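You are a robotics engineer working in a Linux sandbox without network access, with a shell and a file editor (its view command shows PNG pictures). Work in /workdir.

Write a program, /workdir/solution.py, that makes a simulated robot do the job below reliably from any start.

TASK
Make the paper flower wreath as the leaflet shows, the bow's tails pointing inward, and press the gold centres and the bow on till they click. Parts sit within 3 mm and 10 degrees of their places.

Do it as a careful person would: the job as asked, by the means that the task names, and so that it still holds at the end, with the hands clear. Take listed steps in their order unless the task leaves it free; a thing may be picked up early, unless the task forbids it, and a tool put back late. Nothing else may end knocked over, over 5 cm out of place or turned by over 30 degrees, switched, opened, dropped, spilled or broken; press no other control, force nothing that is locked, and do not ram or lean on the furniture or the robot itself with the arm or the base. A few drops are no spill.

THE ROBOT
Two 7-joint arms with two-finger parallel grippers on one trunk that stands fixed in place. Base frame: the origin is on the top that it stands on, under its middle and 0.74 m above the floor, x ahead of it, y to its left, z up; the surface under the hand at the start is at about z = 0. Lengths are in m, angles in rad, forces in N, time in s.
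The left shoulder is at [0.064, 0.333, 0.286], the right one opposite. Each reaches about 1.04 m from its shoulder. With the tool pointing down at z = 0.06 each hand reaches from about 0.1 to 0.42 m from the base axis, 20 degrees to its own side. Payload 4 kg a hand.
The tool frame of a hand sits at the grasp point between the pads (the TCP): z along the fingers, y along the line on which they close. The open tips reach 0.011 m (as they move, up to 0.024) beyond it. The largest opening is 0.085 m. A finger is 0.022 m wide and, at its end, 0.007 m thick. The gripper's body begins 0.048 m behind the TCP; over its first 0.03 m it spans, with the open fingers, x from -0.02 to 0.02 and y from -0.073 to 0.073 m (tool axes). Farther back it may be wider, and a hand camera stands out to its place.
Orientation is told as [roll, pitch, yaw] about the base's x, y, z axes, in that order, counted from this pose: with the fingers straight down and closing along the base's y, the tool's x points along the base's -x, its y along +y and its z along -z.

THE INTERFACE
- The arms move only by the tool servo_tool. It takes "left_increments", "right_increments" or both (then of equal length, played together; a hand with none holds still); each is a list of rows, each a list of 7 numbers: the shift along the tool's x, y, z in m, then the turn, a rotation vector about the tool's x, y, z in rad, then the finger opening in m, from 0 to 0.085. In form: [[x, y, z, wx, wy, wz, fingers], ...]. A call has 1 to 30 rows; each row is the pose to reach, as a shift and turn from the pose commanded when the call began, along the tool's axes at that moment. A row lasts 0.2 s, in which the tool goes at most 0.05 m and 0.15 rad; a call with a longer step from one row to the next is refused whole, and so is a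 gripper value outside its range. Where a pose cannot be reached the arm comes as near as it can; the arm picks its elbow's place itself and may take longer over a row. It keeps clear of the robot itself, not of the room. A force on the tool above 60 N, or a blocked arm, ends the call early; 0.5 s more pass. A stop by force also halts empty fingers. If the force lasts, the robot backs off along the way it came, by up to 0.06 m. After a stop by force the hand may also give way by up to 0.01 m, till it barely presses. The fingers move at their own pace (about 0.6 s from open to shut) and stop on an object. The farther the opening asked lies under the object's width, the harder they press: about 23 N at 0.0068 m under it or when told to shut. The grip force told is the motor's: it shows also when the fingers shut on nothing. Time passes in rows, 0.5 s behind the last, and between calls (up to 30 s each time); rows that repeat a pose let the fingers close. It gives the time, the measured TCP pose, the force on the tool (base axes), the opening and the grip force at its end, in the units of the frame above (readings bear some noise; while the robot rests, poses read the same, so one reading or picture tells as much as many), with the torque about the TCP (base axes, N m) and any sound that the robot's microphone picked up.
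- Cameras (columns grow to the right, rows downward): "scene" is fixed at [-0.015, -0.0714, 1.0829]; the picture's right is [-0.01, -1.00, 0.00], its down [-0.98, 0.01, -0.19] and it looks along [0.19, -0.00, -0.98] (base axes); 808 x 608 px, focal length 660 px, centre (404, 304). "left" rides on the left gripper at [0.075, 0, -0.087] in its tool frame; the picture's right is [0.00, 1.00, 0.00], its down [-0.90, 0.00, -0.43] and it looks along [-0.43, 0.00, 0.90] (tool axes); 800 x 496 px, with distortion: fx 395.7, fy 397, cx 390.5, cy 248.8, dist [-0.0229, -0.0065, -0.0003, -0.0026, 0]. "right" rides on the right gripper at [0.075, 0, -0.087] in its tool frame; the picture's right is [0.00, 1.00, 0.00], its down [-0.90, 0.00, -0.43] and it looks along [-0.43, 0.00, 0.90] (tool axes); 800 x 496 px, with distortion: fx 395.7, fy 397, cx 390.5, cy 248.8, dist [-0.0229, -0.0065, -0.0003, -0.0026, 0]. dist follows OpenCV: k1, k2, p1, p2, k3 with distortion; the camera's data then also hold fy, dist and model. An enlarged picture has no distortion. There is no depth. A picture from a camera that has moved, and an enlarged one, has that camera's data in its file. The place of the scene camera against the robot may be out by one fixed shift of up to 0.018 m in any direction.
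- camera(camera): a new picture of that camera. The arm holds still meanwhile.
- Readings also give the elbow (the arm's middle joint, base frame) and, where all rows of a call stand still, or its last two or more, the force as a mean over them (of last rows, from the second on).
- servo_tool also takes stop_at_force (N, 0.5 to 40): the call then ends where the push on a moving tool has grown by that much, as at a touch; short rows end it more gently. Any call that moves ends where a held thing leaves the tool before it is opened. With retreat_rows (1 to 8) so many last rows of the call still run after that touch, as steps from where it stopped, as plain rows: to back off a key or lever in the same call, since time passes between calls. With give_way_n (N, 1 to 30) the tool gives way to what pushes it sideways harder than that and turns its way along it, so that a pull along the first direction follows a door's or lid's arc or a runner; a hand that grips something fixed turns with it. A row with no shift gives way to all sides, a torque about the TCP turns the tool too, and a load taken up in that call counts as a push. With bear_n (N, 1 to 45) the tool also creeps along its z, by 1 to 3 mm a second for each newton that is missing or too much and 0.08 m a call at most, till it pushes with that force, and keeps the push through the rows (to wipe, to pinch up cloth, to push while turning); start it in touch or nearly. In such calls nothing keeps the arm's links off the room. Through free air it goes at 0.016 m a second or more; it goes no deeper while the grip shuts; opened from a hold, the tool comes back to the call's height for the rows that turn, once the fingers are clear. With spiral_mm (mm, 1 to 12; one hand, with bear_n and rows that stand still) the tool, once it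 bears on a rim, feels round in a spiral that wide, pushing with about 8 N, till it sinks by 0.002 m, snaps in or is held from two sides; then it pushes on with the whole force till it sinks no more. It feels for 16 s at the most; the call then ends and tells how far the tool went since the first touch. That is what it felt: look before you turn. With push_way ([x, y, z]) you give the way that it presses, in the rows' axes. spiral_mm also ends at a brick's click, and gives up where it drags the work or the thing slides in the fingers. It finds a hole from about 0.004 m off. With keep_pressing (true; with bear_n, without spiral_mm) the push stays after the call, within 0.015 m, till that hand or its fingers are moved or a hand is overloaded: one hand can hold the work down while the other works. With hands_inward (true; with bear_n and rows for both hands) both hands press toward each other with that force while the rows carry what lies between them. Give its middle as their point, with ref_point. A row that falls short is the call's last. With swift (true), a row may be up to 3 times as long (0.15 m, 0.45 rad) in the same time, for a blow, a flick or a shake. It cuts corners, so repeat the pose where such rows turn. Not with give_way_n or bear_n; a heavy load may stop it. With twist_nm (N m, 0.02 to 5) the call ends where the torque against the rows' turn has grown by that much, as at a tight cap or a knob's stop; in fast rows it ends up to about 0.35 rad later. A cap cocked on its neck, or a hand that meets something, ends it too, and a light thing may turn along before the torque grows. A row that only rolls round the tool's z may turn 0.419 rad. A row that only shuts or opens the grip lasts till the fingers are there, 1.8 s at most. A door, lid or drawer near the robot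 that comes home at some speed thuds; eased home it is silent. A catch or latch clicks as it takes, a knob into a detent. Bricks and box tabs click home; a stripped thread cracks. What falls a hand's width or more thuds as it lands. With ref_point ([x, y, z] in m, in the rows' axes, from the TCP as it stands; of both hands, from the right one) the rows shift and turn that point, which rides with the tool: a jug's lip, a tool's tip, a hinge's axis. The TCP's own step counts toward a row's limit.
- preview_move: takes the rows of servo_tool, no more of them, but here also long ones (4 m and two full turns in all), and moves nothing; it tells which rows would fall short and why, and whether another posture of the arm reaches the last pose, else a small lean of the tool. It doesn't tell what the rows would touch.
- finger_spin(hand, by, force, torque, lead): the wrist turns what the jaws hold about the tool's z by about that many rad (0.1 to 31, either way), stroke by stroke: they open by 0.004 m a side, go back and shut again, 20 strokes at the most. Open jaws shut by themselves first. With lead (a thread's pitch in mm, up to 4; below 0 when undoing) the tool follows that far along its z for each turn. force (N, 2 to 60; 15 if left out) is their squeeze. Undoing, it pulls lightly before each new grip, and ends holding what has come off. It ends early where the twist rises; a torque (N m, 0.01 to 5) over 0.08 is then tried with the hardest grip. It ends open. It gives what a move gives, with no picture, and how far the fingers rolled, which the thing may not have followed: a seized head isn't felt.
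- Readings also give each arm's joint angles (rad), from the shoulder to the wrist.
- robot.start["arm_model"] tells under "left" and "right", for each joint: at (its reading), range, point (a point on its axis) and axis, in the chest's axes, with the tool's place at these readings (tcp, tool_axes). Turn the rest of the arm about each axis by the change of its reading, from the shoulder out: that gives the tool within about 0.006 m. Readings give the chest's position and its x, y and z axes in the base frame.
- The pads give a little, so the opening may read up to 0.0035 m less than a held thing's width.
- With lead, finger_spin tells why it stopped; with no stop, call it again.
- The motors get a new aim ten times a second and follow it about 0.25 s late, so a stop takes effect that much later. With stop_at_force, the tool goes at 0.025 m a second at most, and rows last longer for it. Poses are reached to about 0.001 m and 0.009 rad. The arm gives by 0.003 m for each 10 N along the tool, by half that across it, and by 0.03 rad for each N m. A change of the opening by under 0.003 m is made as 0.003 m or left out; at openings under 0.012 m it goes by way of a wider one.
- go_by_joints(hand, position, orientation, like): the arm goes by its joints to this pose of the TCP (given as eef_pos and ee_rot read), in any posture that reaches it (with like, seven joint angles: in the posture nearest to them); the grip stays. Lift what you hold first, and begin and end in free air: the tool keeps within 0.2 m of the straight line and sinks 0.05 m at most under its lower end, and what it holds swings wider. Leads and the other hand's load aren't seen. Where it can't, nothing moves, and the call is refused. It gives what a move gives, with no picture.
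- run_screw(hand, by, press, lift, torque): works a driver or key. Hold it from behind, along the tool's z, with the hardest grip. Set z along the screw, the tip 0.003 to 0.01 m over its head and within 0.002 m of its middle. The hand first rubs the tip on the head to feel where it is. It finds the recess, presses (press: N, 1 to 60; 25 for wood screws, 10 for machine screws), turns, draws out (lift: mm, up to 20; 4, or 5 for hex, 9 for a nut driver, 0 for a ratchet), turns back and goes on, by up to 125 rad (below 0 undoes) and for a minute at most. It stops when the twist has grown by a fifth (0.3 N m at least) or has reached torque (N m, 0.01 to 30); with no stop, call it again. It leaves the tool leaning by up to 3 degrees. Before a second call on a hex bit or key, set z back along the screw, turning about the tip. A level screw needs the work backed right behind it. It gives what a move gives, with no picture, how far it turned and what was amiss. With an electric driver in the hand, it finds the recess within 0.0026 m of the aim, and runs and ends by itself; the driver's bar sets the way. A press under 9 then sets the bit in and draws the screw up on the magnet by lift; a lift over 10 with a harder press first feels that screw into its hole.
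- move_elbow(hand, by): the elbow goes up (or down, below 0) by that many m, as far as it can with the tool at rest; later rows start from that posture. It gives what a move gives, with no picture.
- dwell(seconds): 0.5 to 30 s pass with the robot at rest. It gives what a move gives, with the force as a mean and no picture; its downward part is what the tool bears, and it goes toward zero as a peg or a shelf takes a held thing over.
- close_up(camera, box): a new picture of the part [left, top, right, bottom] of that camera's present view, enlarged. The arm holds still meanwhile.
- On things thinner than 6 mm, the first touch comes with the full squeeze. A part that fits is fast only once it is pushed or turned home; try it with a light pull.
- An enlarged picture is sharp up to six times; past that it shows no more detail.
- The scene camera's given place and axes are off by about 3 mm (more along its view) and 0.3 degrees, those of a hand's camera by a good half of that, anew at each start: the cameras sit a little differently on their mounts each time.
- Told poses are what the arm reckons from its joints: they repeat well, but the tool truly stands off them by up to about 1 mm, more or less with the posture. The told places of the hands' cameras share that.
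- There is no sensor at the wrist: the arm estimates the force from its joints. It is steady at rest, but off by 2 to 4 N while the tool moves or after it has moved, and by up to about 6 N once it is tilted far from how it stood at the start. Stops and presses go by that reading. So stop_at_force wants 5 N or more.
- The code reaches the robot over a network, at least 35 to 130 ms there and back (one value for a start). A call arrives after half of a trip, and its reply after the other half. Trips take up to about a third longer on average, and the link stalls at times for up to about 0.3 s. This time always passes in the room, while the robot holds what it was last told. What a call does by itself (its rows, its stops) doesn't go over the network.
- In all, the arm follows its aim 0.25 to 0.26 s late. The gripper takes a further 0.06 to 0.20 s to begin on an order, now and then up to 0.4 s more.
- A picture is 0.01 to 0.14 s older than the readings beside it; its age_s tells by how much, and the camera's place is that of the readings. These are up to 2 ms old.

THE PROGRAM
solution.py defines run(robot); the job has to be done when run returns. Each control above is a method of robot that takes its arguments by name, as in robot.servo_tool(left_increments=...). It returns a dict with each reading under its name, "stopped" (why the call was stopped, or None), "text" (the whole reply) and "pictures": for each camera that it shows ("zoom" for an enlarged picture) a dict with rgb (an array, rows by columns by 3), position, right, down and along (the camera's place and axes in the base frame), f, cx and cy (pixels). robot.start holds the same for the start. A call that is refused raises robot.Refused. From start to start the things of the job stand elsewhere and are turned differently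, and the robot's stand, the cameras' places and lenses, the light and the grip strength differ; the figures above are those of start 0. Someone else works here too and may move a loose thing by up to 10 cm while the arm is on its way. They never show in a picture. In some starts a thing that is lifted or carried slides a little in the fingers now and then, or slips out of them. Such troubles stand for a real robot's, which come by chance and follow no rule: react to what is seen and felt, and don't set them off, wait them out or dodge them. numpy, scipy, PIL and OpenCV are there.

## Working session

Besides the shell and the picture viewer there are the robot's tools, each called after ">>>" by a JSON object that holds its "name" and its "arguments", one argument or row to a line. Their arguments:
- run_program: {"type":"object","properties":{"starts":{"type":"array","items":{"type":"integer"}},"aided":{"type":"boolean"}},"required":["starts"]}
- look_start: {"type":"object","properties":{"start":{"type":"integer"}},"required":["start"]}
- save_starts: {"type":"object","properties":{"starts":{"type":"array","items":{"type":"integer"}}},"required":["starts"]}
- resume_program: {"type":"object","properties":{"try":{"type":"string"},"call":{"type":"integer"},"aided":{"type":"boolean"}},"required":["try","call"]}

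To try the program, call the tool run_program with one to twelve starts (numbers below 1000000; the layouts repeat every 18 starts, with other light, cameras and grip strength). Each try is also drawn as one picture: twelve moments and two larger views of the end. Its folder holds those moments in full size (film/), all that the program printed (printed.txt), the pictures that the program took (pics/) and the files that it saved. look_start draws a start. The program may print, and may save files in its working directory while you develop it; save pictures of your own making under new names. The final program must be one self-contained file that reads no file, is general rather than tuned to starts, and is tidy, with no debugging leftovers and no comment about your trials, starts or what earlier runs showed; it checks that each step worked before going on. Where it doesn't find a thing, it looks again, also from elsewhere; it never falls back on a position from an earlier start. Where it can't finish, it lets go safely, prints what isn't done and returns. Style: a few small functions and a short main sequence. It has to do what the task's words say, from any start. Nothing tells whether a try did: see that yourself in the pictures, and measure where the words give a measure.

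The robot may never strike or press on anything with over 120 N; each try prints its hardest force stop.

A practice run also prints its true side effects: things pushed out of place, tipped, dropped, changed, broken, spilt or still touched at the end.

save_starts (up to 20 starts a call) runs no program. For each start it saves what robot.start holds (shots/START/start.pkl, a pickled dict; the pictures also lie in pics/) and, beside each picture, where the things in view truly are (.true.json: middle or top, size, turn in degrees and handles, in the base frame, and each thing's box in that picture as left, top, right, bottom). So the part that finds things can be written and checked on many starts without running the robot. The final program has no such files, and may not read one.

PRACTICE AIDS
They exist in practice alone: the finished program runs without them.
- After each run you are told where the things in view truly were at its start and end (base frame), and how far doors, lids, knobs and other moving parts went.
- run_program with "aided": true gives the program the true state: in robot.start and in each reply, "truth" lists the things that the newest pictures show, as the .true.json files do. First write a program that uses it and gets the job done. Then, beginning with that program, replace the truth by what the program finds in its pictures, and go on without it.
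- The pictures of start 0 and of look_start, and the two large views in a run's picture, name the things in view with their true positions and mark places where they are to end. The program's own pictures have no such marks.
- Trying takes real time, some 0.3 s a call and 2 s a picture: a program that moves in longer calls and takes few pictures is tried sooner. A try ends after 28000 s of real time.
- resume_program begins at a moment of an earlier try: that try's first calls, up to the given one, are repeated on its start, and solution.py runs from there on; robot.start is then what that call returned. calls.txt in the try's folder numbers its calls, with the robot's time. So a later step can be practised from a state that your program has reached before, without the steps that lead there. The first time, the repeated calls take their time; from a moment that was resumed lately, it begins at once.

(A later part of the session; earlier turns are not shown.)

```bash
cd /workdir && ls && cat build.sh && cat src/a_kit.py src/b_vision.py
```

```text
build.sh
cal1.py
cal2.py
cal3.py
core.py
dev.py
e1.py
e2.py
e3.py
e4.py
g1.py
g2.py
g3.py
lay.py
lg.sh
lib0.py
lib1.py
pics
pv.py
runs
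shots
solution.py
src
start0
t_bow.py
t_cs.py
t_cs2.py
t_cs3.py
t_cs4.py
t_dbg.py
t_dbg2.py
t_dbg3.py
t_det.py
t_leaf.py
t_plan.py
t_sq.py
t_top.py
t_vis.py
util.py
v
x1.py
#!/bin/bash
# build.sh [dev]
cd /workdir
cat src/a_kit.py src/b_vision.py src/c_arm.py src/d_room.py src/e_table.py src/f_job.py > core.py
if [ "$1" = dev ]; then cat core.py dev.py $2 > solution.py; else cp core.py solution.py; fi
python -c "import solution"
"""Makes the paper flower wreath.

Each part is found in the pictures, taken with the arm and posture that clear the room best,
measured in the fingers, lined up over its peg, put on and checked. Lengths are in m, angles in
rad, and a pose is a 4 x 4 matrix in the base frame.
"""
import heapq
from dataclasses import dataclass
from itertools import product

import cv2
import numpy as np
from scipy.ndimage import map_coordinates
from scipy.optimize import least_squares
from scipy.spatial.transform import Rotation

MM = 0.001
DEG = np.pi / 180


class Setback(Exception):
    """A step did not work; it may be tried again."""


# ---------------------------------------------------------------- geometry

def pose(position=(0, 0, 0), yaw=0.0, tilt=(0, 0)):
    """A pose turned by yaw about z, then by the rotation vector tilt about the base's x and y."""
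    result = np.eye(4)
    result[:3, :3] = (Rotation.from_rotvec([*tilt, 0]) * Rotation.from_euler("z", yaw)).as_matrix()
    result[:3, 3] = position
    return result


def shifted(frame, x=0.0, y=0.0, z=0.0):
    return pose((x, y, z)) @ frame


def apply(frame, points):
    return np.asarray(points) @ frame[:3, :3].T + frame[:3, 3]


def yaw_of(frame):
    return np.arctan2(frame[1, 0] - frame[0, 1], frame[0, 0] + frame[1, 1])


def tilt_of(frame):
    return np.arccos(min(1.0, abs(frame[2, 2])))


def wrap(angle, period=2 * np.pi):
    return (angle + period / 2) % period - period / 2


def length(vectors):
    return np.linalg.norm(vectors, axis=-1)


def circle(radius, z, count=24):
    angles = np.linspace(0, 2 * np.pi, count + 1)
    return np.stack([radius * np.cos(angles), radius * np.sin(angles), np.full(count + 1, z)], 1)


def edges(corners, spacing=np.inf, margin=0.0):
    """Short pieces (start, end) spread along a polyline, leaving out a margin at its corners."""
    pieces = []
    for a, b in zip(np.array(corners[:-1], float), np.array(corners[1:], float)):
        span = length(b - a)
        count = max(1, round(span / spacing))
        for along in margin + (span - 2 * margin) * (np.arange(count) + 0.5) / count:
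            pieces.append([a + (b - a) * along / span, a + (b - a) * (along / span + 0.01)])
    return np.array(pieces)


# ---------------------------------------------------------------- the kit and the leaflet's plan

@dataclass(frozen=True, eq=False)
class Grip:
    """A way to take a part between the pads."""
    yaws: range             # of the hand against the part, in degrees
    width: float
    height: float           # of the fingertips over the part's base
    mounts: bool = True     # whether it holds the part well enough to put it on a peg


@dataclass(frozen=True, eq=False)
class Shape:
    """A kind of part. Its origin is the lower end of its hole."""
    radius: float           # of the circle that holds it
    areas: tuple            # least and most that it covers, seen from above
    grips: tuple
    seat: float             # height of its base on the wreath
    yaw: float              # on the wreath, whose y axis points to the bow
    period: float           # turn after which it looks the same
    floor: float            # height that the fingertips keep to clear the layer below
    clicks: bool
    outline: np.ndarray = None
    marks: np.ndarray = None    # edges of its dark print, which lies to their left


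def flower_lines(rim, vein_end):
    """Outline and veins of six petals; rim holds the radii (mm) at 0, 7, ... 28 degrees."""
    def on_petal(x, y):
        return x, y, 3.4 + 0.305 * (np.hypot(x, y) - 8.5)

    radii = np.r_[rim[:0:-1], rim]
    angles = np.arange(-28, 29, 7) * DEG
    petal = edges([on_petal(r * np.cos(a), r * np.sin(a)) for r, a in zip(radii, angles)])
    strip = [on_petal(x, y) for x, y in
             ((8.5, -0.35), (vein_end, -0.35), (vein_end, 0.35), (8.5, 0.35), (8.5, -0.35))]
    ends = np.concatenate([edges(strip[1:3]), edges(strip[3:5])])
    sides = [edges(side, (vein_end - 8.5) / 4, 0.7) for side in (strip[0:2], strip[2:4])]
    vein = np.concatenate([ends, ends, *sides])
    outline = [apply(pose(yaw=k * 60 * DEG), np.concatenate([petal, sides[0]])) for k in range(6)]
    marks = [apply(pose(yaw=k * 60 * DEG), vein) for k in range(6)]
    return np.concatenate([*outline, edges(circle(2.4, 3.0, 8))]) * MM, np.concatenate(marks) * MM


def bow_lines():
    """Outline and dark insets of the bow, whose tails point along its -y."""
    inset = edges([(8.4, -1.6, 10.2), (25.5, -7.3, 10.2), (25.5, 8.7, 10.2), (8.4, 1.6, 10.2),
                   (8.4, -1.6, 10.2)], 3, 1)
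    loop = edges([(7, -4.4, 10.2), (29, -11.5, 10.2), (29, 13.3, 10.2), (7, 4.8, 10.2)], 4, 3)
    tail = edges([(2.4, -9, 1.4), (9.1, -29.8, 1.4), (13, -23.8, 1.4), (19.9, -25, 1.4),
                  (12.2, -9, 1.4)], 3, 0.5)
    half = np.concatenate([inset, loop, tail])
    mirror = np.array([-1, 1, 1])
    return (np.concatenate([half, half * mirror]) * MM,
            np.concatenate([inset, inset[:, ::-1] * mirror]) * MM)


def flower_grips(flats, tips, height):
    return Grip(range(0, 360, 60), flats, height), Grip(range(30, 360, 60), tips, height, False)


SHAPES = {
    "leaf": Shape(0.0285, (1200e-6, 2700e-6), flower_grips(0.0507, 0.057, 0.004), 0.009, 0, 60 * DEG, 0.011,
                  False, *flower_lines([28.3, 27.4, 25.3, 22.7, 18.7], 23.95)),
    "large": Shape(0.024, (1120e-6, 2300e-6), flower_grips(0.0452, 0.048, 0.0035), 0.012, 30 * DEG, 60 * DEG, 0.020,
                   False, *flower_lines([23.8, 23.6, 23.2, 21.9, 18.6], 19.94)),
    "small": Shape(0.0166, (500e-6, 1120e-6), flower_grips(0.0316, 0.0335, 0.0024), 0.015, 0, 60 * DEG, 0.0215,
                   False, *flower_lines([16.6, 16.5, 16.1, 15.3, 13.0], 13.85)),
    "centre": Shape(0.006, (30e-6, 350e-6), (Grip(range(0, 360, 20), 0.0125, 0.0048),), 0.018, 0, 20 * DEG, 0.021,
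                    True),
    "bow": Shape(0.032, (550e-6, 2000e-6), (Grip(range(0, 360, 180), 0.014, 0.004), Grip(range(90, 360, 180), 0.0584, 0.0035, False)),
                 0.009, 0, 360 * DEG, 0.010, True, *bow_lines()),
}
CENTRE_PROFILE = np.array([(6, 0), (6, 9.5), (4.4, 12), (2, 13)]) * MM      # radius, height

RING_INNER, RING_OUTER, RING_TOP, PEG_CIRCLE = 0.047, 0.095, 0.009, 0.071
PEGS = {"white": (200 * DEG, 0.0245), "red": (270 * DEG, 0.0245), "blue": (340 * DEG, 0.0245),
        "bow": (90 * DEG, 0.017)}      # bearing on the ring, height of the tip
FLOWERS = ("white", "red", "blue")
STEPS = ([("leaf", "green", peg) for peg in FLOWERS]            # shape, colour, peg
         + [("large", peg, peg) for peg in FLOWERS]
         + [("small", peg, peg) for peg in FLOWERS]
         + [("centre", "gold", peg) for peg in FLOWERS]
         + [("bow", "purple", "bow")])

# The leaflet's frame lies at the middle of its foot, x toward its back. Its drawings of the ring
# are given by their middle (to the left, up the sheet) and their half height.
LEAFLET_HALF, LEAFLET_SHEET, LEAFLET_SLOPE, LEAFLET_DEPTH = 0.21, 0.30, 61.5 * DEG, 0.18
DRAWINGS = ((0.152, 0.19, 0.035), (0.051, 0.19, 0.035), (-0.05, 0.19, 0.035), (-0.15, 0.19, 0.035),
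            (0.151, 0.058, 0.035), (-0.05, 0.07, 0.035), (-0.15, 0.065, 0.046))


def on_leaflet(left, up):
    return np.stack([0.003 + up * np.cos(LEAFLET_SLOPE), left, up * np.sin(LEAFLET_SLOPE)], -1)


def peg_tip(ring, peg):
    bearing, height = PEGS[peg]
    return apply(ring, [PEG_CIRCLE * np.cos(bearing), PEG_CIRCLE * np.sin(bearing), height])


# ---------------------------------------------------------------- pictures

HUES = {"red": (1.3, 0.1), "purple": (0.65, 0.9), "blue": (-0.46, 0.42), "green": (-0.42, -0.65),
        "gold": (0.27, -1.1)}       # log(R / G) and log(B / G) against the grey of the table


class Picture:
    """A picture without distortion, kept as the logarithm of its colours, with its camera."""

    def __init__(self, log, position, axes, focal, centre):
        self.log, self.position, self.axes = log, position, axes
        self.focal, self.centre = focal, centre

    @classmethod
    def of(cls, data, shift=0.0):
        rgb = np.ascontiguousarray(data["rgb"])
        focal = np.array([data["f"], data.get("fy", data["f"])])
        centre = np.array([data["cx"], data["cy"]])
        if data.get("dist") is not None:
            matrix = np.array([[focal[0], 0, centre[0]], [0, focal[1], centre[1]], [0, 0, 1]])
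            rgb = cv2.undistort(rgb, matrix, np.array(data["dist"], float))
        axes = np.array([data["right"], data["down"], data["along"]], float)
        return cls(np.log(rgb.astype(np.float32) + 8), np.add(data["position"], shift), axes,
                   focal, centre - 0.5)

    def depth(self, points):
        return (points - self.position) @ self.axes[2]

    def project(self, points):
        local = (points - self.position) @ self.axes.T
        return self.centre + self.focal * local[..., :2] / np.maximum(local[..., 2:], 1e-3)

    def at_height(self, pixel, z):
        ray = np.r_[(pixel - self.centre) / self.focal, 1] @ self.axes
        return self.position + ray * (z - self.position[2]) / ray[2]

    def box(self, point, half):
        """The pixels' box, of the picture's own proportions, that holds what is within half of point."""
        size = np.array(self.log.shape[1::-1])
        span = size * np.clip(2 * half * self.focal[1] / self.depth(point) / size[1], 1 / 6, 1)
        corner = np.clip(self.project(point) - span / 2, 0, size - span)
        return [int(value) for value in (*corner, *(corner + span))]

    def around(self, point, half, step):
        """The part within half of a point, resampled so that a pixel there measures step."""
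        scale = self.depth(point) / (self.focal * step)
        size = round(half / step)
        offset = size - self.project(point) * scale
        log = self.log
        if scale[0] < 0.9:
            log = cv2.GaussianBlur(log, (0, 0), 0.4 / scale[0])
        log = cv2.warpAffine(log, np.c_[np.diag(scale), offset], (2 * size, 2 * size),
                             flags=cv2.INTER_CUBIC, borderMode=cv2.BORDER_REPLICATE)
        return Picture(log, self.position, self.axes, self.focal * scale,
                       self.centre * scale + offset)


def sample(image, pixels, order=1):
    return map_coordinates(image, [pixels[..., 1], pixels[..., 0]], order=order)


def blur(image, sigma):
    return cv2.GaussianBlur(image, (0, 0), sigma)


def goldness(log):
    """Positive on gold, near zero or below on the table, the ring and the flowers."""
    red, green, blue = np.moveaxis(log, -1, 0)
    return np.minimum(green - blue, 4 * (red - green) + 0.6) - 2 * np.maximum(red - green - 0.6, 0)


def edge_field(log, spread):
    """The direction of the edges at each pixel, as a complex number of twice their angle."""
    smooth = blur(log, 0.9)
    slope = (cv2.Sobel(smooth, cv2.CV_32F, 1, 0) + 1j * cv2.Sobel(smooth, cv2.CV_32F, 0, 1)) / 8
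    field = (slope ** 2).sum(2) / ((np.abs(slope) ** 2).sum(2) + 0.02 ** 2)
    return blur(field.real.astype(np.float32), spread) + 1j * blur(field.imag.astype(np.float32), spread)


def match(picture, outlines, point, reach, step=0.25 * MM, bonus=None):
    """Finds which of the outlines shows best near point: its index, its level shift and its score."""
    size = max(length(lines - point).max() for lines in outlines)
    view = picture.around(point, size + reach + 4 * step, step)
    field = edge_field(view.log, 1.5)
    span = round(reach / step)
    best = (0, np.zeros(3), -np.inf)
    for index, lines in enumerate(outlines):
        pixels = view.project(lines)
        along = (pixels[:, 1] - pixels[:, 0]) @ [1, 1j]
        corners = np.clip(np.round(pixels[:, 0]).astype(int) - span, 0, len(field) - 2 * span - 1)
        score = sum((field[v:v + 2 * span + 1, u:u + 2 * span + 1] * weight).real
                    for (u, v), weight in zip(corners, -np.conj(along / np.abs(along)) ** 2))
        score /= len(lines)
        if bonus is not None:
            low = len(field) // 2 - span
            score += bonus(view.log)[low:low + 2 * span + 1, low:low + 2 * span + 1]
        if score.max() > best[2]:
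            move = np.array(np.unravel_index(score.argmax(), score.shape))[::-1] - span
            best = (index, view.at_height(view.project(point) + move, point[2]) - point, score.max())
    return best


def refine(view, image, lines_at, start, reaches):
    """Fits the parameters of lines_at to edges of image that are darker on the lines' left.

    Gives the parameters and the share of the lines that then lie on an edge.
    """
    values = np.array(start, float)
    for reach in reaches:
        pixels = view.project(lines_at(values))
        along = pixels[:, 1] - pixels[:, 0]
        normals = along[:, ::-1] * [-1, 1] / length(along)[:, None]
        offsets = np.arange(-reach - 1, reach + 1.01, 0.125)
        profile = sample(image, pixels[:, :1] + offsets[:, None] * normals[:, None], 3)
        rise = profile[:, 16:] - profile[:, :-16]
        found = pixels[:, 0] + offsets[8:-8][rise.argmax(1), None] * normals
        clear = rise.max(1) > 0.3 * np.median(rise.max(1))

        def misses(trial):
            return ((view.project(lines_at(trial)[:, 0]) - found) * normals).sum(1) * clear

        values = least_squares(misses, values, loss="cauchy", f_scale=max(0.6, reach / 5)).x
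    return values, np.mean(clear & (np.abs(misses(values)) < 1.0))


def nudged(frame, values):
    """The frame shifted by three values in mm and turned by up to three more, in degrees."""
    result = shifted(frame, *values[:3] * MM)
    turn = np.r_[values[3:], 0, 0, 0][:3] * DEG
    result[:3, :3] = Rotation.from_rotvec(turn).as_matrix() @ frame[:3, :3]
    return result


def centre_outline(picture, frame):
    """The silhouette of a gold centre, running counterclockwise as the camera sees it."""
    points = apply(frame, np.concatenate([circle(r, z, 36)[:-1] for r, z in CENTRE_PROFILE]))
    hull = cv2.convexHull(picture.project(points).astype(np.float32), clockwise=True,
                          returnPoints=False)[:, 0]
    return edges(points[np.r_[hull, hull[0]]], 1 * MM)


def rough_pose(picture, shape, guess, reach, turn, step=0.25 * MM):
    """The guessed pose of a part, shifted level and turned onto its outline, and its score."""
    if shape.outline is None:
        guesses, outlines = [guess], [centre_outline(picture, guess)]
    else:
        guesses = [guess @ pose(yaw=angle) for angle in np.arange(-turn, turn + DEG, 3 * DEG)]
        outlines = [apply(frame, shape.outline) for frame in guesses]
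    index, shift, score = match(picture, outlines, guess[:3, 3], reach, step)
    return shifted(guesses[index], *shift), score


def exact_pose(picture, shape, guess):
    """The full pose of a printed part in an enlarged picture, and how well its print fits."""
    view = picture.around(guess[:3, 3], shape.radius + 0.012, 0.1 * MM)
    values, share = refine(view, blur(view.log.mean(2), 1.0),
                           lambda trial: apply(nudged(guess, trial), shape.marks),
                           np.zeros(6), (10, 7, 4, 3))
    return nudged(guess, values), share


def find_peg(picture, guess, reach):
    """The middle of the flat tip of a peg near guess, or None."""
    def gold_core(log):
        return np.clip(blur(goldness(log), 4), 0, 0.5)

    rim = edges(circle(1 * MM, 0, 20)) + guess
    _, shift, score = match(picture, [rim], guess, reach, 0.08 * MM, gold_core)
    return guess + shift if score > 0.6 else None


def camera_shift(picture, tool, opening):
    """How far a hand's camera truly sits off its told place, judged by the pads, and how well they fit."""
    inner, sole = edges([(-11, 0, -36), (-11, 0, -6)], 3), edges([(-6, 0, 0), (7, 0, 0)], 3)
    tip, heel = edges([(11, 1, -3.7), (11, 6, -3.7)], 1), edges([(-11, 3, -37.5), (-11, 0.5, -37.5)], 1)
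    pad = np.concatenate([inner, sole, tip, heel])[:, ::-1] * MM + (0, opening / 2, tip_reach(opening))
    lines = apply(tool, np.concatenate([pad, pad[:, ::-1] * [1, -1, 1]]))
    values, share = refine(picture, blur(picture.log.mean(2), 0.7), lambda trial: lines - trial * MM,
                           np.zeros(3), (16, 12, 8, 4, 2))
    return tool[:3, :3].T @ values * MM, share


def find_leaflet(pictures):
    """The leaflet's frame, from where its green drawings show, and how well they do."""
    def drawn(scales):
        units = np.concatenate([circle(scale, 0, 7)[:-1] for scale in scales])
        return np.concatenate([on_leaflet(left + 0.045 * units[:, 0], up + half * units[:, 1])
                               for left, up, half in DRAWINGS])

    def green_share(places, points):
        return sum(sample(green, picture.project(places[:, None] + points), 0).mean(1)
                   for picture, green in zip(pictures, greens))

    logs = [picture.log - np.median(picture.log - picture.log[..., 1:2], axis=(0, 1)) for picture in pictures]
    greens = [blur((log @ (-1, 2, -1) > 0.22).astype(np.float32), 1.5) for log in logs]
    place, yaw = np.array([0.45, 0, 0]), 0.0
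    for reach, step, turn, turn_step, ink, paper in ((0.33, 0.015, 72, 6, (0.72, 0.8), (0.25, 1.25)),
                                                     (0.021, 0.003, 6, 1, (0.62, 0.88), (0.33, 1.12))):
        grid = np.arange(-reach, reach + 1e-6, step)
        places = place + np.array(list(product(grid, grid, [0])))
        yaws = yaw + np.arange(-turn, turn + 1, turn_step) * DEG
        scores = np.array([green_share(places, apply(pose(yaw=angle), drawn(ink)))
                           - green_share(places, apply(pose(yaw=angle), drawn(paper))) for angle in yaws])
        best = np.unravel_index(scores.argmax(), scores.shape)
        place, yaw = places[best[1]], yaws[best[0]]
    return pose(place, yaw), scores.max()


CELL, REGION = 0.002, 0.6       # the top view's grid; how far from the ring parts may lie
TABLE = np.stack(np.meshgrid(np.arange(-0.1, 0.9, CELL), np.arange(-0.8, 0.8, CELL), [0.005],
                             indexing="ij"), -1)[:, :, 0]


def cell_of(point):
    index = np.round((point[:2] - TABLE[0, 0, :2]) / CELL).astype(int)
    return tuple(np.clip(index, 0, np.array(TABLE.shape[:2]) - 1))


def top_view(picture, leaflet, spheres):
    """The table from above: a mask for each colour, and the mask of what the picture shows."""
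    shown = np.ones(picture.log.shape[:2], np.uint8)
    for *middle, radius in spheres:
        depth = picture.depth(np.array(middle))
        if depth > radius:
            pixel = np.round(picture.project(np.array(middle))).astype(int)
            cv2.circle(shown, tuple(pixel.tolist()), int(picture.focal[0] * radius / depth), 0, -1)
    pixels = picture.project(TABLE).astype(np.float32)
    shown = cv2.remap(shown, pixels, None, cv2.INTER_NEAREST) > 0

    local = apply(np.linalg.inv(leaflet), TABLE)
    eye = apply(np.linalg.inv(leaflet), picture.position)
    normal = np.array([-np.sin(LEAFLET_SLOPE), 0, np.cos(LEAFLET_SLOPE)])
    share = np.clip(eye @ normal / ((eye - local) @ normal + 1e-9), 0, 1)
    hit = eye + (local - eye) * share[..., None]
    shown &= ~((local[..., 0] > -0.008) & (np.abs(hit[..., 1]) < LEAFLET_HALF + 0.012)
               & (hit[..., 2] < LEAFLET_SHEET)) & (local[..., 0] < LEAFLET_DEPTH)
    distance = length(TABLE - picture.position)
    shown &= (distance < 2 * picture.position[2]) & (picture.depth(TABLE) > 0.02)

    log = cv2.remap(blur(picture.log, 0.6), pixels, None, cv2.INTER_LINEAR)
    if not shown.any():
        return {name: shown for name in (*HUES, "white")}, shown
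    tint = log[..., ::2] - log[..., 1:2]
    tint -= np.median(tint[shown & (length(tint) < 0.25)], axis=0)
    hue = (tint @ np.array([value / length(value) for value in HUES.values()]).T).argmax(-1)
    masks = {name: (hue == k) & (length(tint) > 0.42 * length(value)) & shown
             for k, (name, value) in enumerate(HUES.items())}
    light = np.where(shown, log.mean(-1), 9).astype(np.float32)
    ground = cv2.morphologyEx(light, cv2.MORPH_OPEN, cv2.getStructuringElement(cv2.MORPH_ELLIPSE, (29, 29)))
    bare = (shown & (length(tint) < 0.25) & (light > np.median(light[shown]) - 0.4)).astype(np.float32)
    ground = np.maximum(ground, cv2.blur(light * bare, (61, 61)) / (cv2.blur(bare, (61, 61)) + 1e-6))
    masks["white"] = (light > ground + 0.16) & (bare > 0)
    return masks, shown


def find_blobs(masks, shown):
    """Patches in a top view with the colour and size of a part: (kind, colour, place)."""
    kinds = {"green": ("leaf",), "gold": ("centre",), "purple": ("bow",)}
    inside = cv2.erode(shown.astype(np.uint8), np.ones((5, 5)))
    for colour, mask in masks.items():
        mask = cv2.morphologyEx(mask.astype(np.uint8), cv2.MORPH_CLOSE, np.ones((3, 3)))
        if colour == "white":
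            mask = cv2.morphologyEx(mask, cv2.MORPH_OPEN, np.ones((3, 3)))
        for contour in cv2.findContours(mask, cv2.RETR_EXTERNAL, cv2.CHAIN_APPROX_NONE)[0]:
            (column, row), radius = cv2.minEnclosingCircle(contour)
            area = (cv2.contourArea(contour) + len(contour) / 2 + 1) * CELL ** 2
            for kind in kinds.get(colour, ("large", "small")):
                least, most = SHAPES[kind].areas
                if (least < area < most and abs(radius * CELL - SHAPES[kind].radius) < 0.007
                        and inside[contour[:, 0, 1], contour[:, 0, 0]].mean() > 0.75):
                    yield kind, colour, (TABLE[0, 0] + CELL * np.array([row, column, 0])) * (1, 1, 0)


def find_ring(masks):
    """The middle of the ring in a top view, and the share of it that shows."""
    distance = length(np.mgrid[-58:59, -58:59].T * CELL)
    band = ((distance > RING_INNER) & (distance < RING_OUTER)).astype(np.float32)
    kernel = (band - (1 - band) * (distance < 0.115)) / band.sum()
    score = cv2.filter2D(masks["green"].astype(np.float32), -1, kernel.astype(np.float32))
    return TABLE[np.unravel_index(score.argmax(), score.shape)] * [1, 1, 0], score.max()


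def ring_pose(picture, middle):
    """The ring's pose, from the uneven spacing of its pegs, and how well they show."""
    rims = np.concatenate([edges(circle(r, RING_TOP, 60)) for r in (RING_INNER, RING_OUTER)])
    _, shift, _ = match(picture, [rims + middle], middle, 0.01, 0.5 * MM)
    view = picture.around(middle, 0.12, 0.5 * MM)
    gold = cv2.dilate(np.clip(blur(goldness(view.log), 1.2), 0, 0.5), np.ones((5, 5)))
    rings = [pose(middle + shift, yaw) for yaw in np.arange(0, 360, 0.5) * DEG]
    tips = np.array([[peg_tip(ring, peg) for peg in PEGS] for ring in rings])
    score = sample(blur(gold, 2), view.project(tips)).mean(1) / 0.5
    return rings[score.argmax()], score.max()
```

```bash
cd /workdir && cat src/c_arm.py src/d_room.py
```

```text
# ---------------------------------------------------------------- the robot's body

FINGERS_DOWN = np.diag([-1.0, 1.0, -1.0, 1.0])
UPPER_ARM, FOREARM, HAND = 0.4208, 0.3143, 0.3095
WIDE_OPEN, PAD_HALF = 0.085, 0.011
CAMERA = np.array([0.075, 0, -0.087])       # in the tool frame
HOVER = 0.075       # height of the TCP at which the fingers clear everything on the table
MAST = np.array([(0, 0, 0.03, 0.05), (0, 0, 0.075, 0.045), (0.04, 0, 0.11, 0.036),
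                 (0, 0, 0.115, 0.04), (-0.07, 0, 0.115, 0.045)]
                + [(0.033 - 0.265 * z, 0, z, 0.027) for z in np.arange(0.16, 1.0, 0.035)])
HAND_SPHERES = 16


def tip_reach(opening):
    """How far the fingertips stand beyond the TCP at this opening."""
    return np.interp(opening, (0, 0.015, 0.03, 0.046, 0.057, 0.066, 0.085),
                     (0.0240, 0.0242, 0.0234, 0.0215, 0.0196, 0.0173, 0.0108))


def at_hover(tool):
    return shifted(tool, z=HOVER - tool[2, 3])


def hand_spheres(opening):
    """Spheres (x, y, z, radius) round the hand in the tool frame; the fingers come first."""
    tip, half = tip_reach(opening), opening / 2
    paired = ((0, half + 0.004, tip - 0.01, 0.013), (0, half + 0.009, tip - 0.035, 0.016),
              (0, 0.03 + 0.6 * half, -0.045, 0.022), (0, 0.035 + 0.3 * half, -0.07, 0.022),
              (0.055, 0.025, -0.162, 0.025))
    return np.array([(x, side * y, z, r) for x, y, z, r in paired for side in (1, -1)]
                    + [(0.08, 0, -0.097, 0.022), (0, 0, -0.09, 0.042), (0, 0, -0.13, 0.042),
                       (0, 0, -0.175, 0.043), (0, 0, -0.22, 0.04), (0, 0, -0.265, 0.04)])


def gap(a, b):
    """The least distance between the spheres a (..., n, 4) and the spheres b (m, 4)."""
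    squares = ((a[..., :3] ** 2).sum(-1)[..., None] + (b[:, :3] ** 2).sum(-1)
               - 2 * a[..., :3] @ b[:, :3].T)
    return (np.sqrt(np.maximum(squares, 0)) - a[..., 3:] - b[:, 3]).min((-1, -2))


class Chain:
    """The kinematics of one arm, for many postures at once."""

    def __init__(self, start, side):
        model, chest = start["arm_model"][side], np.array(start["chest position"])
        self.zero, self.limits = np.array(model["at"]), np.array(model["range"])
        self.points = np.array(model["point"]) + chest
        self.axes = np.array(model["axis"]) / length(model["axis"])[:, None]
        self.tcp, self.tool_axes = np.array(model["tcp"]) + chest, np.array(model["tool_axes"]).T
        self.shoulder = np.array([*self.points[0, :2], self.points[1, 2]])
        self.column = np.array([(*self.shoulder[:2], z, 0.048) for z in np.arange(0.03, 0.3, 0.042)])

    def forward(self, joints):
        """The joints' points and axes and the tool's poses."""
        turn, shift = np.tile(np.eye(3), (len(joints), 1, 1)), np.zeros((len(joints), 3))
        points, axes = [], []
        for point, axis, angles in zip(self.points, self.axes, (joints - self.zero).T):
            points.append(turn @ point + shift)
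            axes.append(turn @ axis)
            turn = turn @ Rotation.from_rotvec(angles[:, None] * axis).as_matrix()
            shift = points[-1] - turn @ point
        tools = np.tile(np.eye(4), (len(joints), 1, 1))
        tools[:, :3, :3], tools[:, :3, 3] = turn @ self.tool_axes, turn @ self.tcp + shift
        return np.stack(points, 1), np.stack(axes, 1), tools

    def upright(self, tools):
        """Postures near the tool poses with the elbow straight over the line to the wrist."""
        wrist = tools[:, :3, 3] - HAND * tools[:, :3, 2] - self.shoulder
        span = np.clip(length(wrist), 0.2, 0.73)
        joints = np.zeros((len(tools), 7))
        joints[:, 0] = np.arctan2(wrist[:, 1], wrist[:, 0]) * np.sign(self.axes[0, 2])
        joints[:, 1] = (np.arctan2(length(wrist[:, :2]), wrist[:, 2])
                        - np.arccos((UPPER_ARM ** 2 + span ** 2 - FOREARM ** 2) / (2 * UPPER_ARM * span)))
        joints[:, 3] = np.arccos((span ** 2 - UPPER_ARM ** 2 - FOREARM ** 2) / (2 * UPPER_ARM * FOREARM))
        joints[:, 5] = np.pi - joints[:, 1] - joints[:, 3]
        _, axes, reached = self.forward(joints)
        have, want = reached[:, :3, 0], tools[:, :3, 0]
        joints[:, 6] = np.arctan2((np.cross(have, want) * axes[:, 6]).sum(1), (have * want).sum(1))
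        return joints

    def round_about(self, places, rolls, degrees):
        """Upright postures every so many degrees round the shoulder, at places (radius, height)."""
        tools = [pose((*self.shoulder[:2], height), bearing * DEG) @ pose((radius, 0, 0)) @ FINGERS_DOWN
                 for (radius, height), bearing in product(places, range(-120, 121, degrees))]
        return np.array([(*joints[:6], roll) for joints in self.upright(np.array(tools)) for roll in rolls])

    def inverse(self, tools, seeds):
        """Postures for the tool poses that keep the seeds' third joint, and which are usable."""
        joints, free = seeds.copy(), [0, 1, 3, 4, 5, 6]
        for _ in range(16):
            points, axes, reached = self.forward(joints)
            turn = Rotation.from_matrix(tools[:, :3, :3] @ reached[:, :3, :3].transpose(0, 2, 1))
            error = np.hstack([tools[:, :3, 3] - reached[:, :3, 3], 0.3 * turn.as_rotvec()])
            levers = reached[:, None, :3, 3] - points
            jacobian = np.concatenate([np.cross(axes, levers), 0.3 * axes], 2)[:, free]
            step = np.linalg.solve(jacobian @ jacobian.transpose(0, 2, 1) + 1e-5 * np.eye(6),
                                   jacobian @ error[..., None])[..., 0]
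            joints[:, free] += step / np.maximum(1, np.abs(step).max(1, keepdims=True) / 0.5)
        joints = wrap(joints)
        spare = np.minimum(joints - self.limits[:, 0] - (0.2, 0.1, 0.2, 0.3, 0.2, 0.1, 0.2),
                           self.limits[:, 1] - joints - (0.2, 0.1, 0.2, 0.04, 0.2, 0.1, 0.2))
        return joints, (length(error) < 1 * MM) & (spare > 0).all(1)

    def spheres(self, joints, opening):
        """Spheres round the moving links, from the fingers to the shoulder."""
        points, axes, tools = self.forward(joints)
        hand = hand_spheres(opening)
        middles = [tools[:, :3, :3] @ sphere[:3] + tools[:, :3, 3] for sphere in hand]
        radii = list(hand[:, 3])
        for joint, above, wide, radius in ((5, 3, 0.022, 0.044), (3, 1, 0.026, 0.053), (1, None, 0.026, 0.053)):
            middles += [points[:, joint] + side * wide * axes[:, joint] for side in (1, -1)]
            radii += [radius] * 2
            if above is not None:
                shares = np.arange(1, 7) / 7
                middles += [points[:, joint] + s * (points[:, above] - points[:, joint]) for s in shares]
                radii += [radius - 0.002] * 6
        middles = np.stack(middles, 1)
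        return np.concatenate([middles, np.broadcast_to(np.array(radii)[:, None], (*middles.shape[:2], 1))], 2)


class Arm:
    """One arm with its hand and camera: its latest readings, its aim and what it holds."""

    def __init__(self, robot, side):
        self.robot, self.side, self.chain = robot, side, Chain(robot.start, side)
        self.load, self.opening, self.clicked = None, WIDE_OPEN, False
        self.read(robot.start)
        self.aim = self.first_tool = self.tool
        self.first_picture = Picture.of(robot.start["pictures"][side])
        self.camera_shift, self.camera_fit = np.zeros(3), 0.55
        self.calibrate(self.first_picture)

    def read(self, reply):
        self.tool = pose(reply[f"{self.side}_eef_pos"])
        self.tool[:3, :3] = Rotation.from_euler("xyz", reply[f"{self.side}_ee_rot"]).as_matrix()
        self.tool = self.tool @ FINGERS_DOWN
        self.joints = np.array(reply[f"{self.side}_joint angles"])
        self.width = reply[f"{self.side}_grip_width"]
        self.force = np.array(reply[f"{self.side}_contact_force"])
        self.clicked |= "snap" in str(reply.get("heard"))

    def arrive(self, reply, aim):
        """Takes in the reply to a move; tells whether the move ran to its end."""
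        self.read(reply)
        self.aim = self.tool if reply["stopped"] else aim
        if self.load and self.width < self.load.least_width:
            self.load.part.frame, self.load = pose((*self.tool[:2, 3], 0)), None
            raise Setback("the part left the fingers")
        return not reply["stopped"]

    def spheres(self):
        spheres = [*self.chain.spheres(self.joints[None], self.width)[0], *self.chain.column]
        if self.load:
            spheres.append((*(self.tool @ self.load.hold)[:3, 3], self.load.part.shape.radius + 0.008))
        return np.array(spheres)

    def swing(self, joints):
        """Goes to a posture along the straight line in the joints."""
        tool = self.chain.forward(joints[None])[2][0]
        angles = Rotation.from_matrix((tool @ FINGERS_DOWN)[:3, :3]).as_euler("xyz")
        reply = self.robot.go_by_joints(hand=self.side, position=tool[:3, 3].tolist(),
                                        orientation=angles.tolist(), like=joints.tolist())
        if not self.arrive(reply, tool):
            raise Setback(f"the {self.side} arm was stopped on its way")

    def move(self, target, step=0.02, **options):
        """Moves the tool straight to a pose nearby, by at most step in a row, and lets it settle."""
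        change = np.linalg.inv(self.aim) @ target
        shift = np.r_[change[:3, 3], Rotation.from_matrix(change[:3, :3]).as_rotvec()]
        count = int(np.clip(np.ceil(max(length(shift[:3]) / step, length(shift[3:]) / 0.1)), 1, 28))
        rows = [[*(shift * min(1, k / count)).tolist(), float(self.opening)] for k in range(1, count + 3)]
        return self.arrive(self.robot.servo_tool(**{f"{self.side}_increments": rows}, **options), target)

    def set_fingers(self, opening):
        if opening != self.opening:
            self.opening = opening
            self.move(self.aim)

    def rise(self):
        if self.tool[2, 3] < HOVER - 2 * MM:
            self.move(at_hover(self.aim), 0.01)

    def calibrate(self, picture):
        if self.camera_fit < 0.85 and not self.load:
            shift, fit = camera_shift(picture, self.tool, self.width)
            if fit > self.camera_fit:
                self.camera_shift, self.camera_fit = shift, fit

    def look(self, point=None, half=None):
        """A picture from the hand; with a point, an enlarged one of what lies within half of it."""
        if point is None:
            data = self.robot.camera(camera=self.side)["pictures"][self.side]
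            self.calibrate(Picture.of(data))
        else:
            box = self.first_picture.box(apply(self.first_tool @ np.linalg.inv(self.tool), point), half)
            data = self.robot.close_up(camera=self.side, box=box)["pictures"]["zoom"]
        return Picture.of(data, self.tool[:3, :3] @ self.camera_shift)


# ---------------------------------------------------------------- moving through the room

@dataclass(eq=False)
class Way:
    """Postures of an arm: the first is reached through free air, the others by short moves."""
    cost: float
    arm: Arm
    joints: np.ndarray
    opening: float
    choice: object


class Room:
    """Keeps the arms clear of leaflet, walls, robot and table. One works while the other rests."""

    def __init__(self, arms, leaflet):
        self.arms, self.leaflet = arms, leaflet
        self.sides, self.rests = (np.inf, -np.inf), {}
        for arm in arms:
            self.widen(arm.chain.shoulder, 0.11)
            for *middle, radius in arm.spheres():
                self.widen(middle, radius + 0.005)
        for arm in arms:
            other = self.other(arm).chain
            postures = arm.chain.round_about([(0.3, 0.42)], (0, 1.6, -1.6), 5)
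            clear = np.minimum(self.clearance(arm, postures, WIDE_OPEN, other.column).min(1), 0.025)
            apart = np.minimum(length(arm.chain.forward(postures)[2][:, :3, 3] - other.shoulder), 0.72)
            self.rests[arm] = postures[np.argmax(20 * clear + apart - 0.01 * np.abs(postures[:, 6]))]

    def other(self, arm):
        return self.arms[arm is self.arms[0]]

    def widen(self, point, margin):
        """Walls may stand at the sides, so the arms stay near where something is known to be."""
        lateral = apply(np.linalg.inv(self.leaflet), point)[1]
        self.sides = min(self.sides[0], lateral - margin), max(self.sides[1], lateral + margin)

    def free(self, points):
        """The distances of points from the leaflet and from the walls."""
        x, y, z = np.moveaxis(apply(np.linalg.inv(self.leaflet), points), -1, 0)
        off_sheet = np.maximum(z * np.cos(LEAFLET_SLOPE) - x * np.sin(LEAFLET_SLOPE),
                               z - LEAFLET_SHEET * np.sin(LEAFLET_SLOPE))
        leaflet = np.hypot(np.maximum(off_sheet, 0), np.maximum(np.abs(y) - LEAFLET_HALF, 0))
        walls = np.minimum.reduce([LEAFLET_DEPTH - x, y - self.sides[0], self.sides[1] - y])
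        return np.stack([leaflet - 0.01, walls])

    def clearance(self, arm, joints, opening, others):
        """For each posture, the room left to leaflet, walls, robot and, lastly, the table."""
        spheres = arm.chain.spheres(joints, opening)[:, :-2]        # the shoulder stays in its place
        robot = np.minimum(gap(spheres, np.concatenate([MAST, others])),
                           gap(spheres[:, :HAND_SPHERES], arm.chain.column))
        return np.stack([*(self.free(spheres[..., :3]) - spheres[..., 3]).min(-1), robot - 0.008,
                         3 * ((spheres[..., 2] - spheres[..., 3]).min(1) - 0.038)], 1)

    def ways(self, arm, opening, options):
        """The options (cost, tool poses, choice) that the arm can follow, with their full cost."""
        other = self.other(arm)
        others = np.concatenate([other.chain.spheres(self.rests[other][None], WIDE_OPEN)[0],
                                 other.chain.column])
        costs, runs, choices = zip(*options)
        tools = np.reshape(runs, (-1, 4, 4))
        seeds, shape, ways = arm.chain.upright(tools), np.shape(runs)[:2], []
        for swivel in (0, -0.6, 0.6):
            seeds[:, 2] = swivel
            joints, usable = arm.chain.inverse(tools, seeds)
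            clear = np.zeros(len(tools))
            clear[usable] = self.clearance(arm, joints[usable], opening, others)[:, :3].min(1)
            joints, clear = joints.reshape(*shape, 7), clear.reshape(shape).min(1)
            cost = (np.array(costs) + 40 * np.maximum(0.04 - clear, 0) + abs(swivel)
                    + 0.3 * np.abs(joints[:, 0] - arm.joints).max(1)
                    + np.maximum(0.8 - joints[:, :, 3].min(1), 0))
            good = (clear > 0) & (np.ptp(joints, axis=1).max(1) < 1)
            ways += [Way(cost[k], arm, joints[k], opening, choices[k]) for k in np.flatnonzero(good)]
        return ways

    def route(self, arm, goal):
        """The shortest chain of postures to goal with clear straight lines between them, or None."""
        others = self.other(arm).spheres()
        places = (0.28, 0.11), (0.4, 0.11), (0.52, 0.11), (0.65, 0.11), (0.27, 0.22), (0.3, 0.42)
        stops = arm.chain.round_about(places, (arm.joints[6], goal[6]), 15)
        stops = stops[self.clearance(arm, stops, arm.opening, others).min(1) > 0.015]
        nodes = np.vstack([arm.joints, goal, stops])
        needed = np.minimum(self.clearance(arm, nodes, arm.opening, others), 0.022) - 0.005
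        steps = length((nodes[:, None] - nodes) * (1, 1, 1, 1, 0.5, 0.5, 0.3)) + 0.2
        if arm.load:        # is carried low
            steps[:, 2:] += 10 * (arm.chain.forward(stops)[2][:, 2, 3] - 0.11)
        queue, reached, checks = [(0, 0, [0])], set(), 0
        while queue and checks < 1500:
            _, cost, path = heapq.heappop(queue)
            if path[-1] in reached:
                continue
            checks += 1
            ends = nodes[[path[-2:][0], path[-1]]]
            line = np.linspace(*ends, 2 + int(np.abs(np.diff(ends, axis=0) * (25, 25, 25, 25, 15, 15, 8)).max()))
            if (self.clearance(arm, line, arm.opening, others) < needed[path[-2:]].min(0)).any():
                continue
            if path[-1] == 1:
                return nodes[path]
            reached.add(path[-1])
            for k in set(range(len(nodes))) - reached:
                total = cost + steps[path[-1], k]
                heapq.heappush(queue, (total + 1.5 * (steps[k, 1] - 0.2), total, path + [k]))
        return None

    def travel(self, arm, goal):
        """Takes the arm through free air to a posture; tells whether there was a route."""
        path = self.route(arm, goal)
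        if path is None:
            return False
        try:
            for a, b in zip(path[:-1], path[1:]):
                for joints in np.linspace(a, b, 2 + int(np.abs(b - a)[:6].max() / 1.1))[1:]:
                    arm.swing(joints)
        except arm.robot.Refused:
            return False
        return True

    def rest(self, arm):
        points = arm.chain.forward(np.array([arm.joints, self.rests[arm]]))[0]
        return length(points[0] - points[1]).max() < 0.02 or self.travel(arm, self.rests[arm])

    def withdraw(self):
        for arm in (*self.arms, self.arms[0]):
            self.rest(arm)

    def go(self, ways):
        """Takes an arm to the beginning of the best way that can be reached, and gives that way."""
        for _ in range(min(len(ways), 10)):
            way = min(ways, key=lambda way: way.cost)
            arm, other = way.arm, self.other(way.arm)
            if self.rest(other) or (self.rest(arm) and self.rest(other)):
                if not arm.load:
                    arm.set_fingers(way.opening)
                if self.travel(arm, way.joints[0]):
                    return way
            for alike in ways:
                if alike.arm is arm:
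                    alike.cost += 3 * np.exp(-2 * length(alike.joints[0] - way.joints[0]))
        raise Setback("no arm can get there")
```

```bash
cd /workdir && cat src/e_table.py
```

```text
# ---------------------------------------------------------------- what lies on the table

@dataclass(eq=False)
class Part:
    kind: str
    colour: str
    frame: np.ndarray

    @property
    def shape(self):
        return SHAPES[self.kind]

    @property
    def place(self):
        return self.frame[:3, 3]


@dataclass(eq=False)
class Load:
    part: Part
    grip: Grip
    hold: np.ndarray        # the part's pose in the tool frame
    least_width: float      # fingers that stand closer have lost it


def gauge(arm, shape, guess, reach=0.006, turn=15 * DEG):
    """The pose of a part near guess, from an enlarged picture of the hand's camera, or None."""
    picture = arm.look(guess[:3, 3] + (0, 0, 0.005), shape.radius + reach + 0.002)
    frame, score = rough_pose(picture, shape, guess, reach, turn)
    if shape.marks is None:
        return frame if score > 0.55 else None
    frame, share = exact_pose(picture, shape, frame)
    return frame if share > 0.75 else None


class Table:
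    """Where the ring and the loose parts were last seen, and how to look for them."""

    def __init__(self, robot, room):
        self.robot, self.room = robot, room
        self.parts, self.ring = [], pose((0.3, 0, 0))
        self.seen = np.zeros(TABLE.shape[:2], bool)
        self.scene_shift = np.zeros(3)

    def survey(self, picture):
        spheres = np.concatenate([MAST, *(arm.spheres() for arm in self.room.arms)])
        return top_view(picture, self.room.leaflet, spheres)

    def scene(self):
        return Picture.of(self.robot.camera(camera="scene")["pictures"]["scene"], self.scene_shift)

    def note(self, picture):
        """Enters the loose parts that a picture shows."""
        masks, shown = self.survey(picture)
        self.seen |= shown
        masks["green"] &= np.abs(length(TABLE[..., :2] - self.ring[:2, 3]) - PEG_CIRCLE) > 0.029
        for kind, colour, place in find_blobs(masks, shown):
            shape = SHAPES[kind]
            known = any((part.kind, part.colour) == (kind, colour) and length((part.place - place)[:2]) < 0.012
                        for part in self.parts)
            mounted = min(length((place - peg_tip(self.ring, peg))[:2]) for peg in FLOWERS) < 0.02
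            if known or mounted or length(place - self.ring[:3, 3]) > REGION:
                continue
            frame, score = rough_pose(picture, shape, pose(place), 0.01, shape.period / 2, 0.5 * MM)
            if score > 0.27:
                self.parts = [part for part in self.parts if length((part.place - place)[:2]) > 0.018]
                self.parts.append(Part(kind, colour, frame))

    def forget(self, part):
        self.parts = [other for other in self.parts if other is not part]

    def view(self, point, arms):
        """Takes one of the arms to where its camera overlooks a point, and gives that arm."""
        options = [(2 * abs(lean) + 10 * abs(back - 0.235),
                    [pose(point, yaw) @ pose(tilt=(0, lean)) @ FINGERS_DOWN @ pose((0, 0, -back))], None)
                   for yaw, lean, back in product(np.arange(0, 360, 30) * DEG, (0, -0.35, 0.35), (0.235, 0.17))]
        return self.room.go([way for arm in arms for way in self.room.ways(arm, arm.opening, options)]).arm

    def explore(self, near, arms):
        """Yields pictures of the table piece by piece: round near first, then where none has looked."""
        weight = (np.exp(-(length(TABLE - near) / 0.12) ** 2)
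                  + np.exp(-(length(TABLE - self.ring[:3, 3]) / 0.35) ** 2) * np.where(self.seen, 0.1, 0.4))
        weight *= self.room.free(TABLE).min(0) > 0
        for _ in range(16):
            gain = cv2.blur(weight, (75, 75)) * (weight > 0)
            point = TABLE[np.unravel_index(gain.argmax(), gain.shape)]
            try:
                picture = self.view(point, arms).look()
            except Setback:
                weight *= length(TABLE - point) > 0.12
                continue
            shown = cv2.erode(self.survey(picture)[1].astype(np.uint8), np.ones((25, 25))) > 0
            weight *= ~shown & (length(TABLE - point) > 0.05)
            yield picture

    def locate_ring(self, arms):
        """Measures the ring from above; that also tells how the scene camera is shifted."""
        spotted, share = find_ring(self.survey(self.scene())[0])
        for picture in self.explore(spotted if share > 0.3 else self.ring[:3, 3], arms):
            middle, seen = find_ring(self.survey(picture)[0])
            if seen < 0.3:
                continue
            arm = self.view(middle, arms)
            middle, _ = find_ring(self.survey(arm.look())[0])
            ring, score = ring_pose(arm.look(middle, 0.11), middle)
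            if score > 0.5:
                self.ring = ring
                if share > 0.55 and length(ring[:3, 3] - spotted) < 0.04:
                    self.scene_shift += ring[:3, 3] - spotted
                return
        raise Setback("the ring is not to be seen")

    def find(self, kind, colour, near):
        """The loose part of this kind that lies closest to near; searches if none is known."""
        def known():
            parts = [part for part in self.parts if (part.kind, part.colour) == (kind, colour)]
            return min(parts, key=lambda part: length(part.place - near), default=None)

        if not known():
            self.note(self.scene())
        search = self.explore(near, self.room.arms)
        while not known():
            picture = next(search, None)
            if picture is None:
                raise Setback("it is nowhere to be seen")
            self.note(picture)
        return known()

    def measure(self, arm, part):
        """Looks at a part from just above; forgets it if it isn't there."""
        picture = arm.look()
        self.note(picture)
        frame, _ = rough_pose(picture, part.shape, part.frame, 0.012, part.shape.period / 2, 0.5 * MM)
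        frame = gauge(arm, part.shape, frame, 0.003, 3 * DEG) if part in self.parts else None
        if frame is None:
            self.forget(part)
            raise Setback("it is not where it was seen")
        part.frame = frame if tilt_of(frame) > 4 * DEG else pose(frame[:3, 3], yaw_of(frame))
        part.frame[2, 3] = max(part.frame[2, 3], -0.6 * MM)

    def space(self, points, apart_from=None):
        """The level distance of points from the ring and the loose parts."""
        distance = np.abs(length(points[..., :2] - self.ring[:2, 3]) - PEG_CIRCLE) - (RING_OUTER - PEG_CIRCLE)
        for part in self.parts:
            if part is not apart_from:
                distance = np.minimum(distance, length((points - part.place)[..., :2]) - part.shape.radius)
        return distance
```

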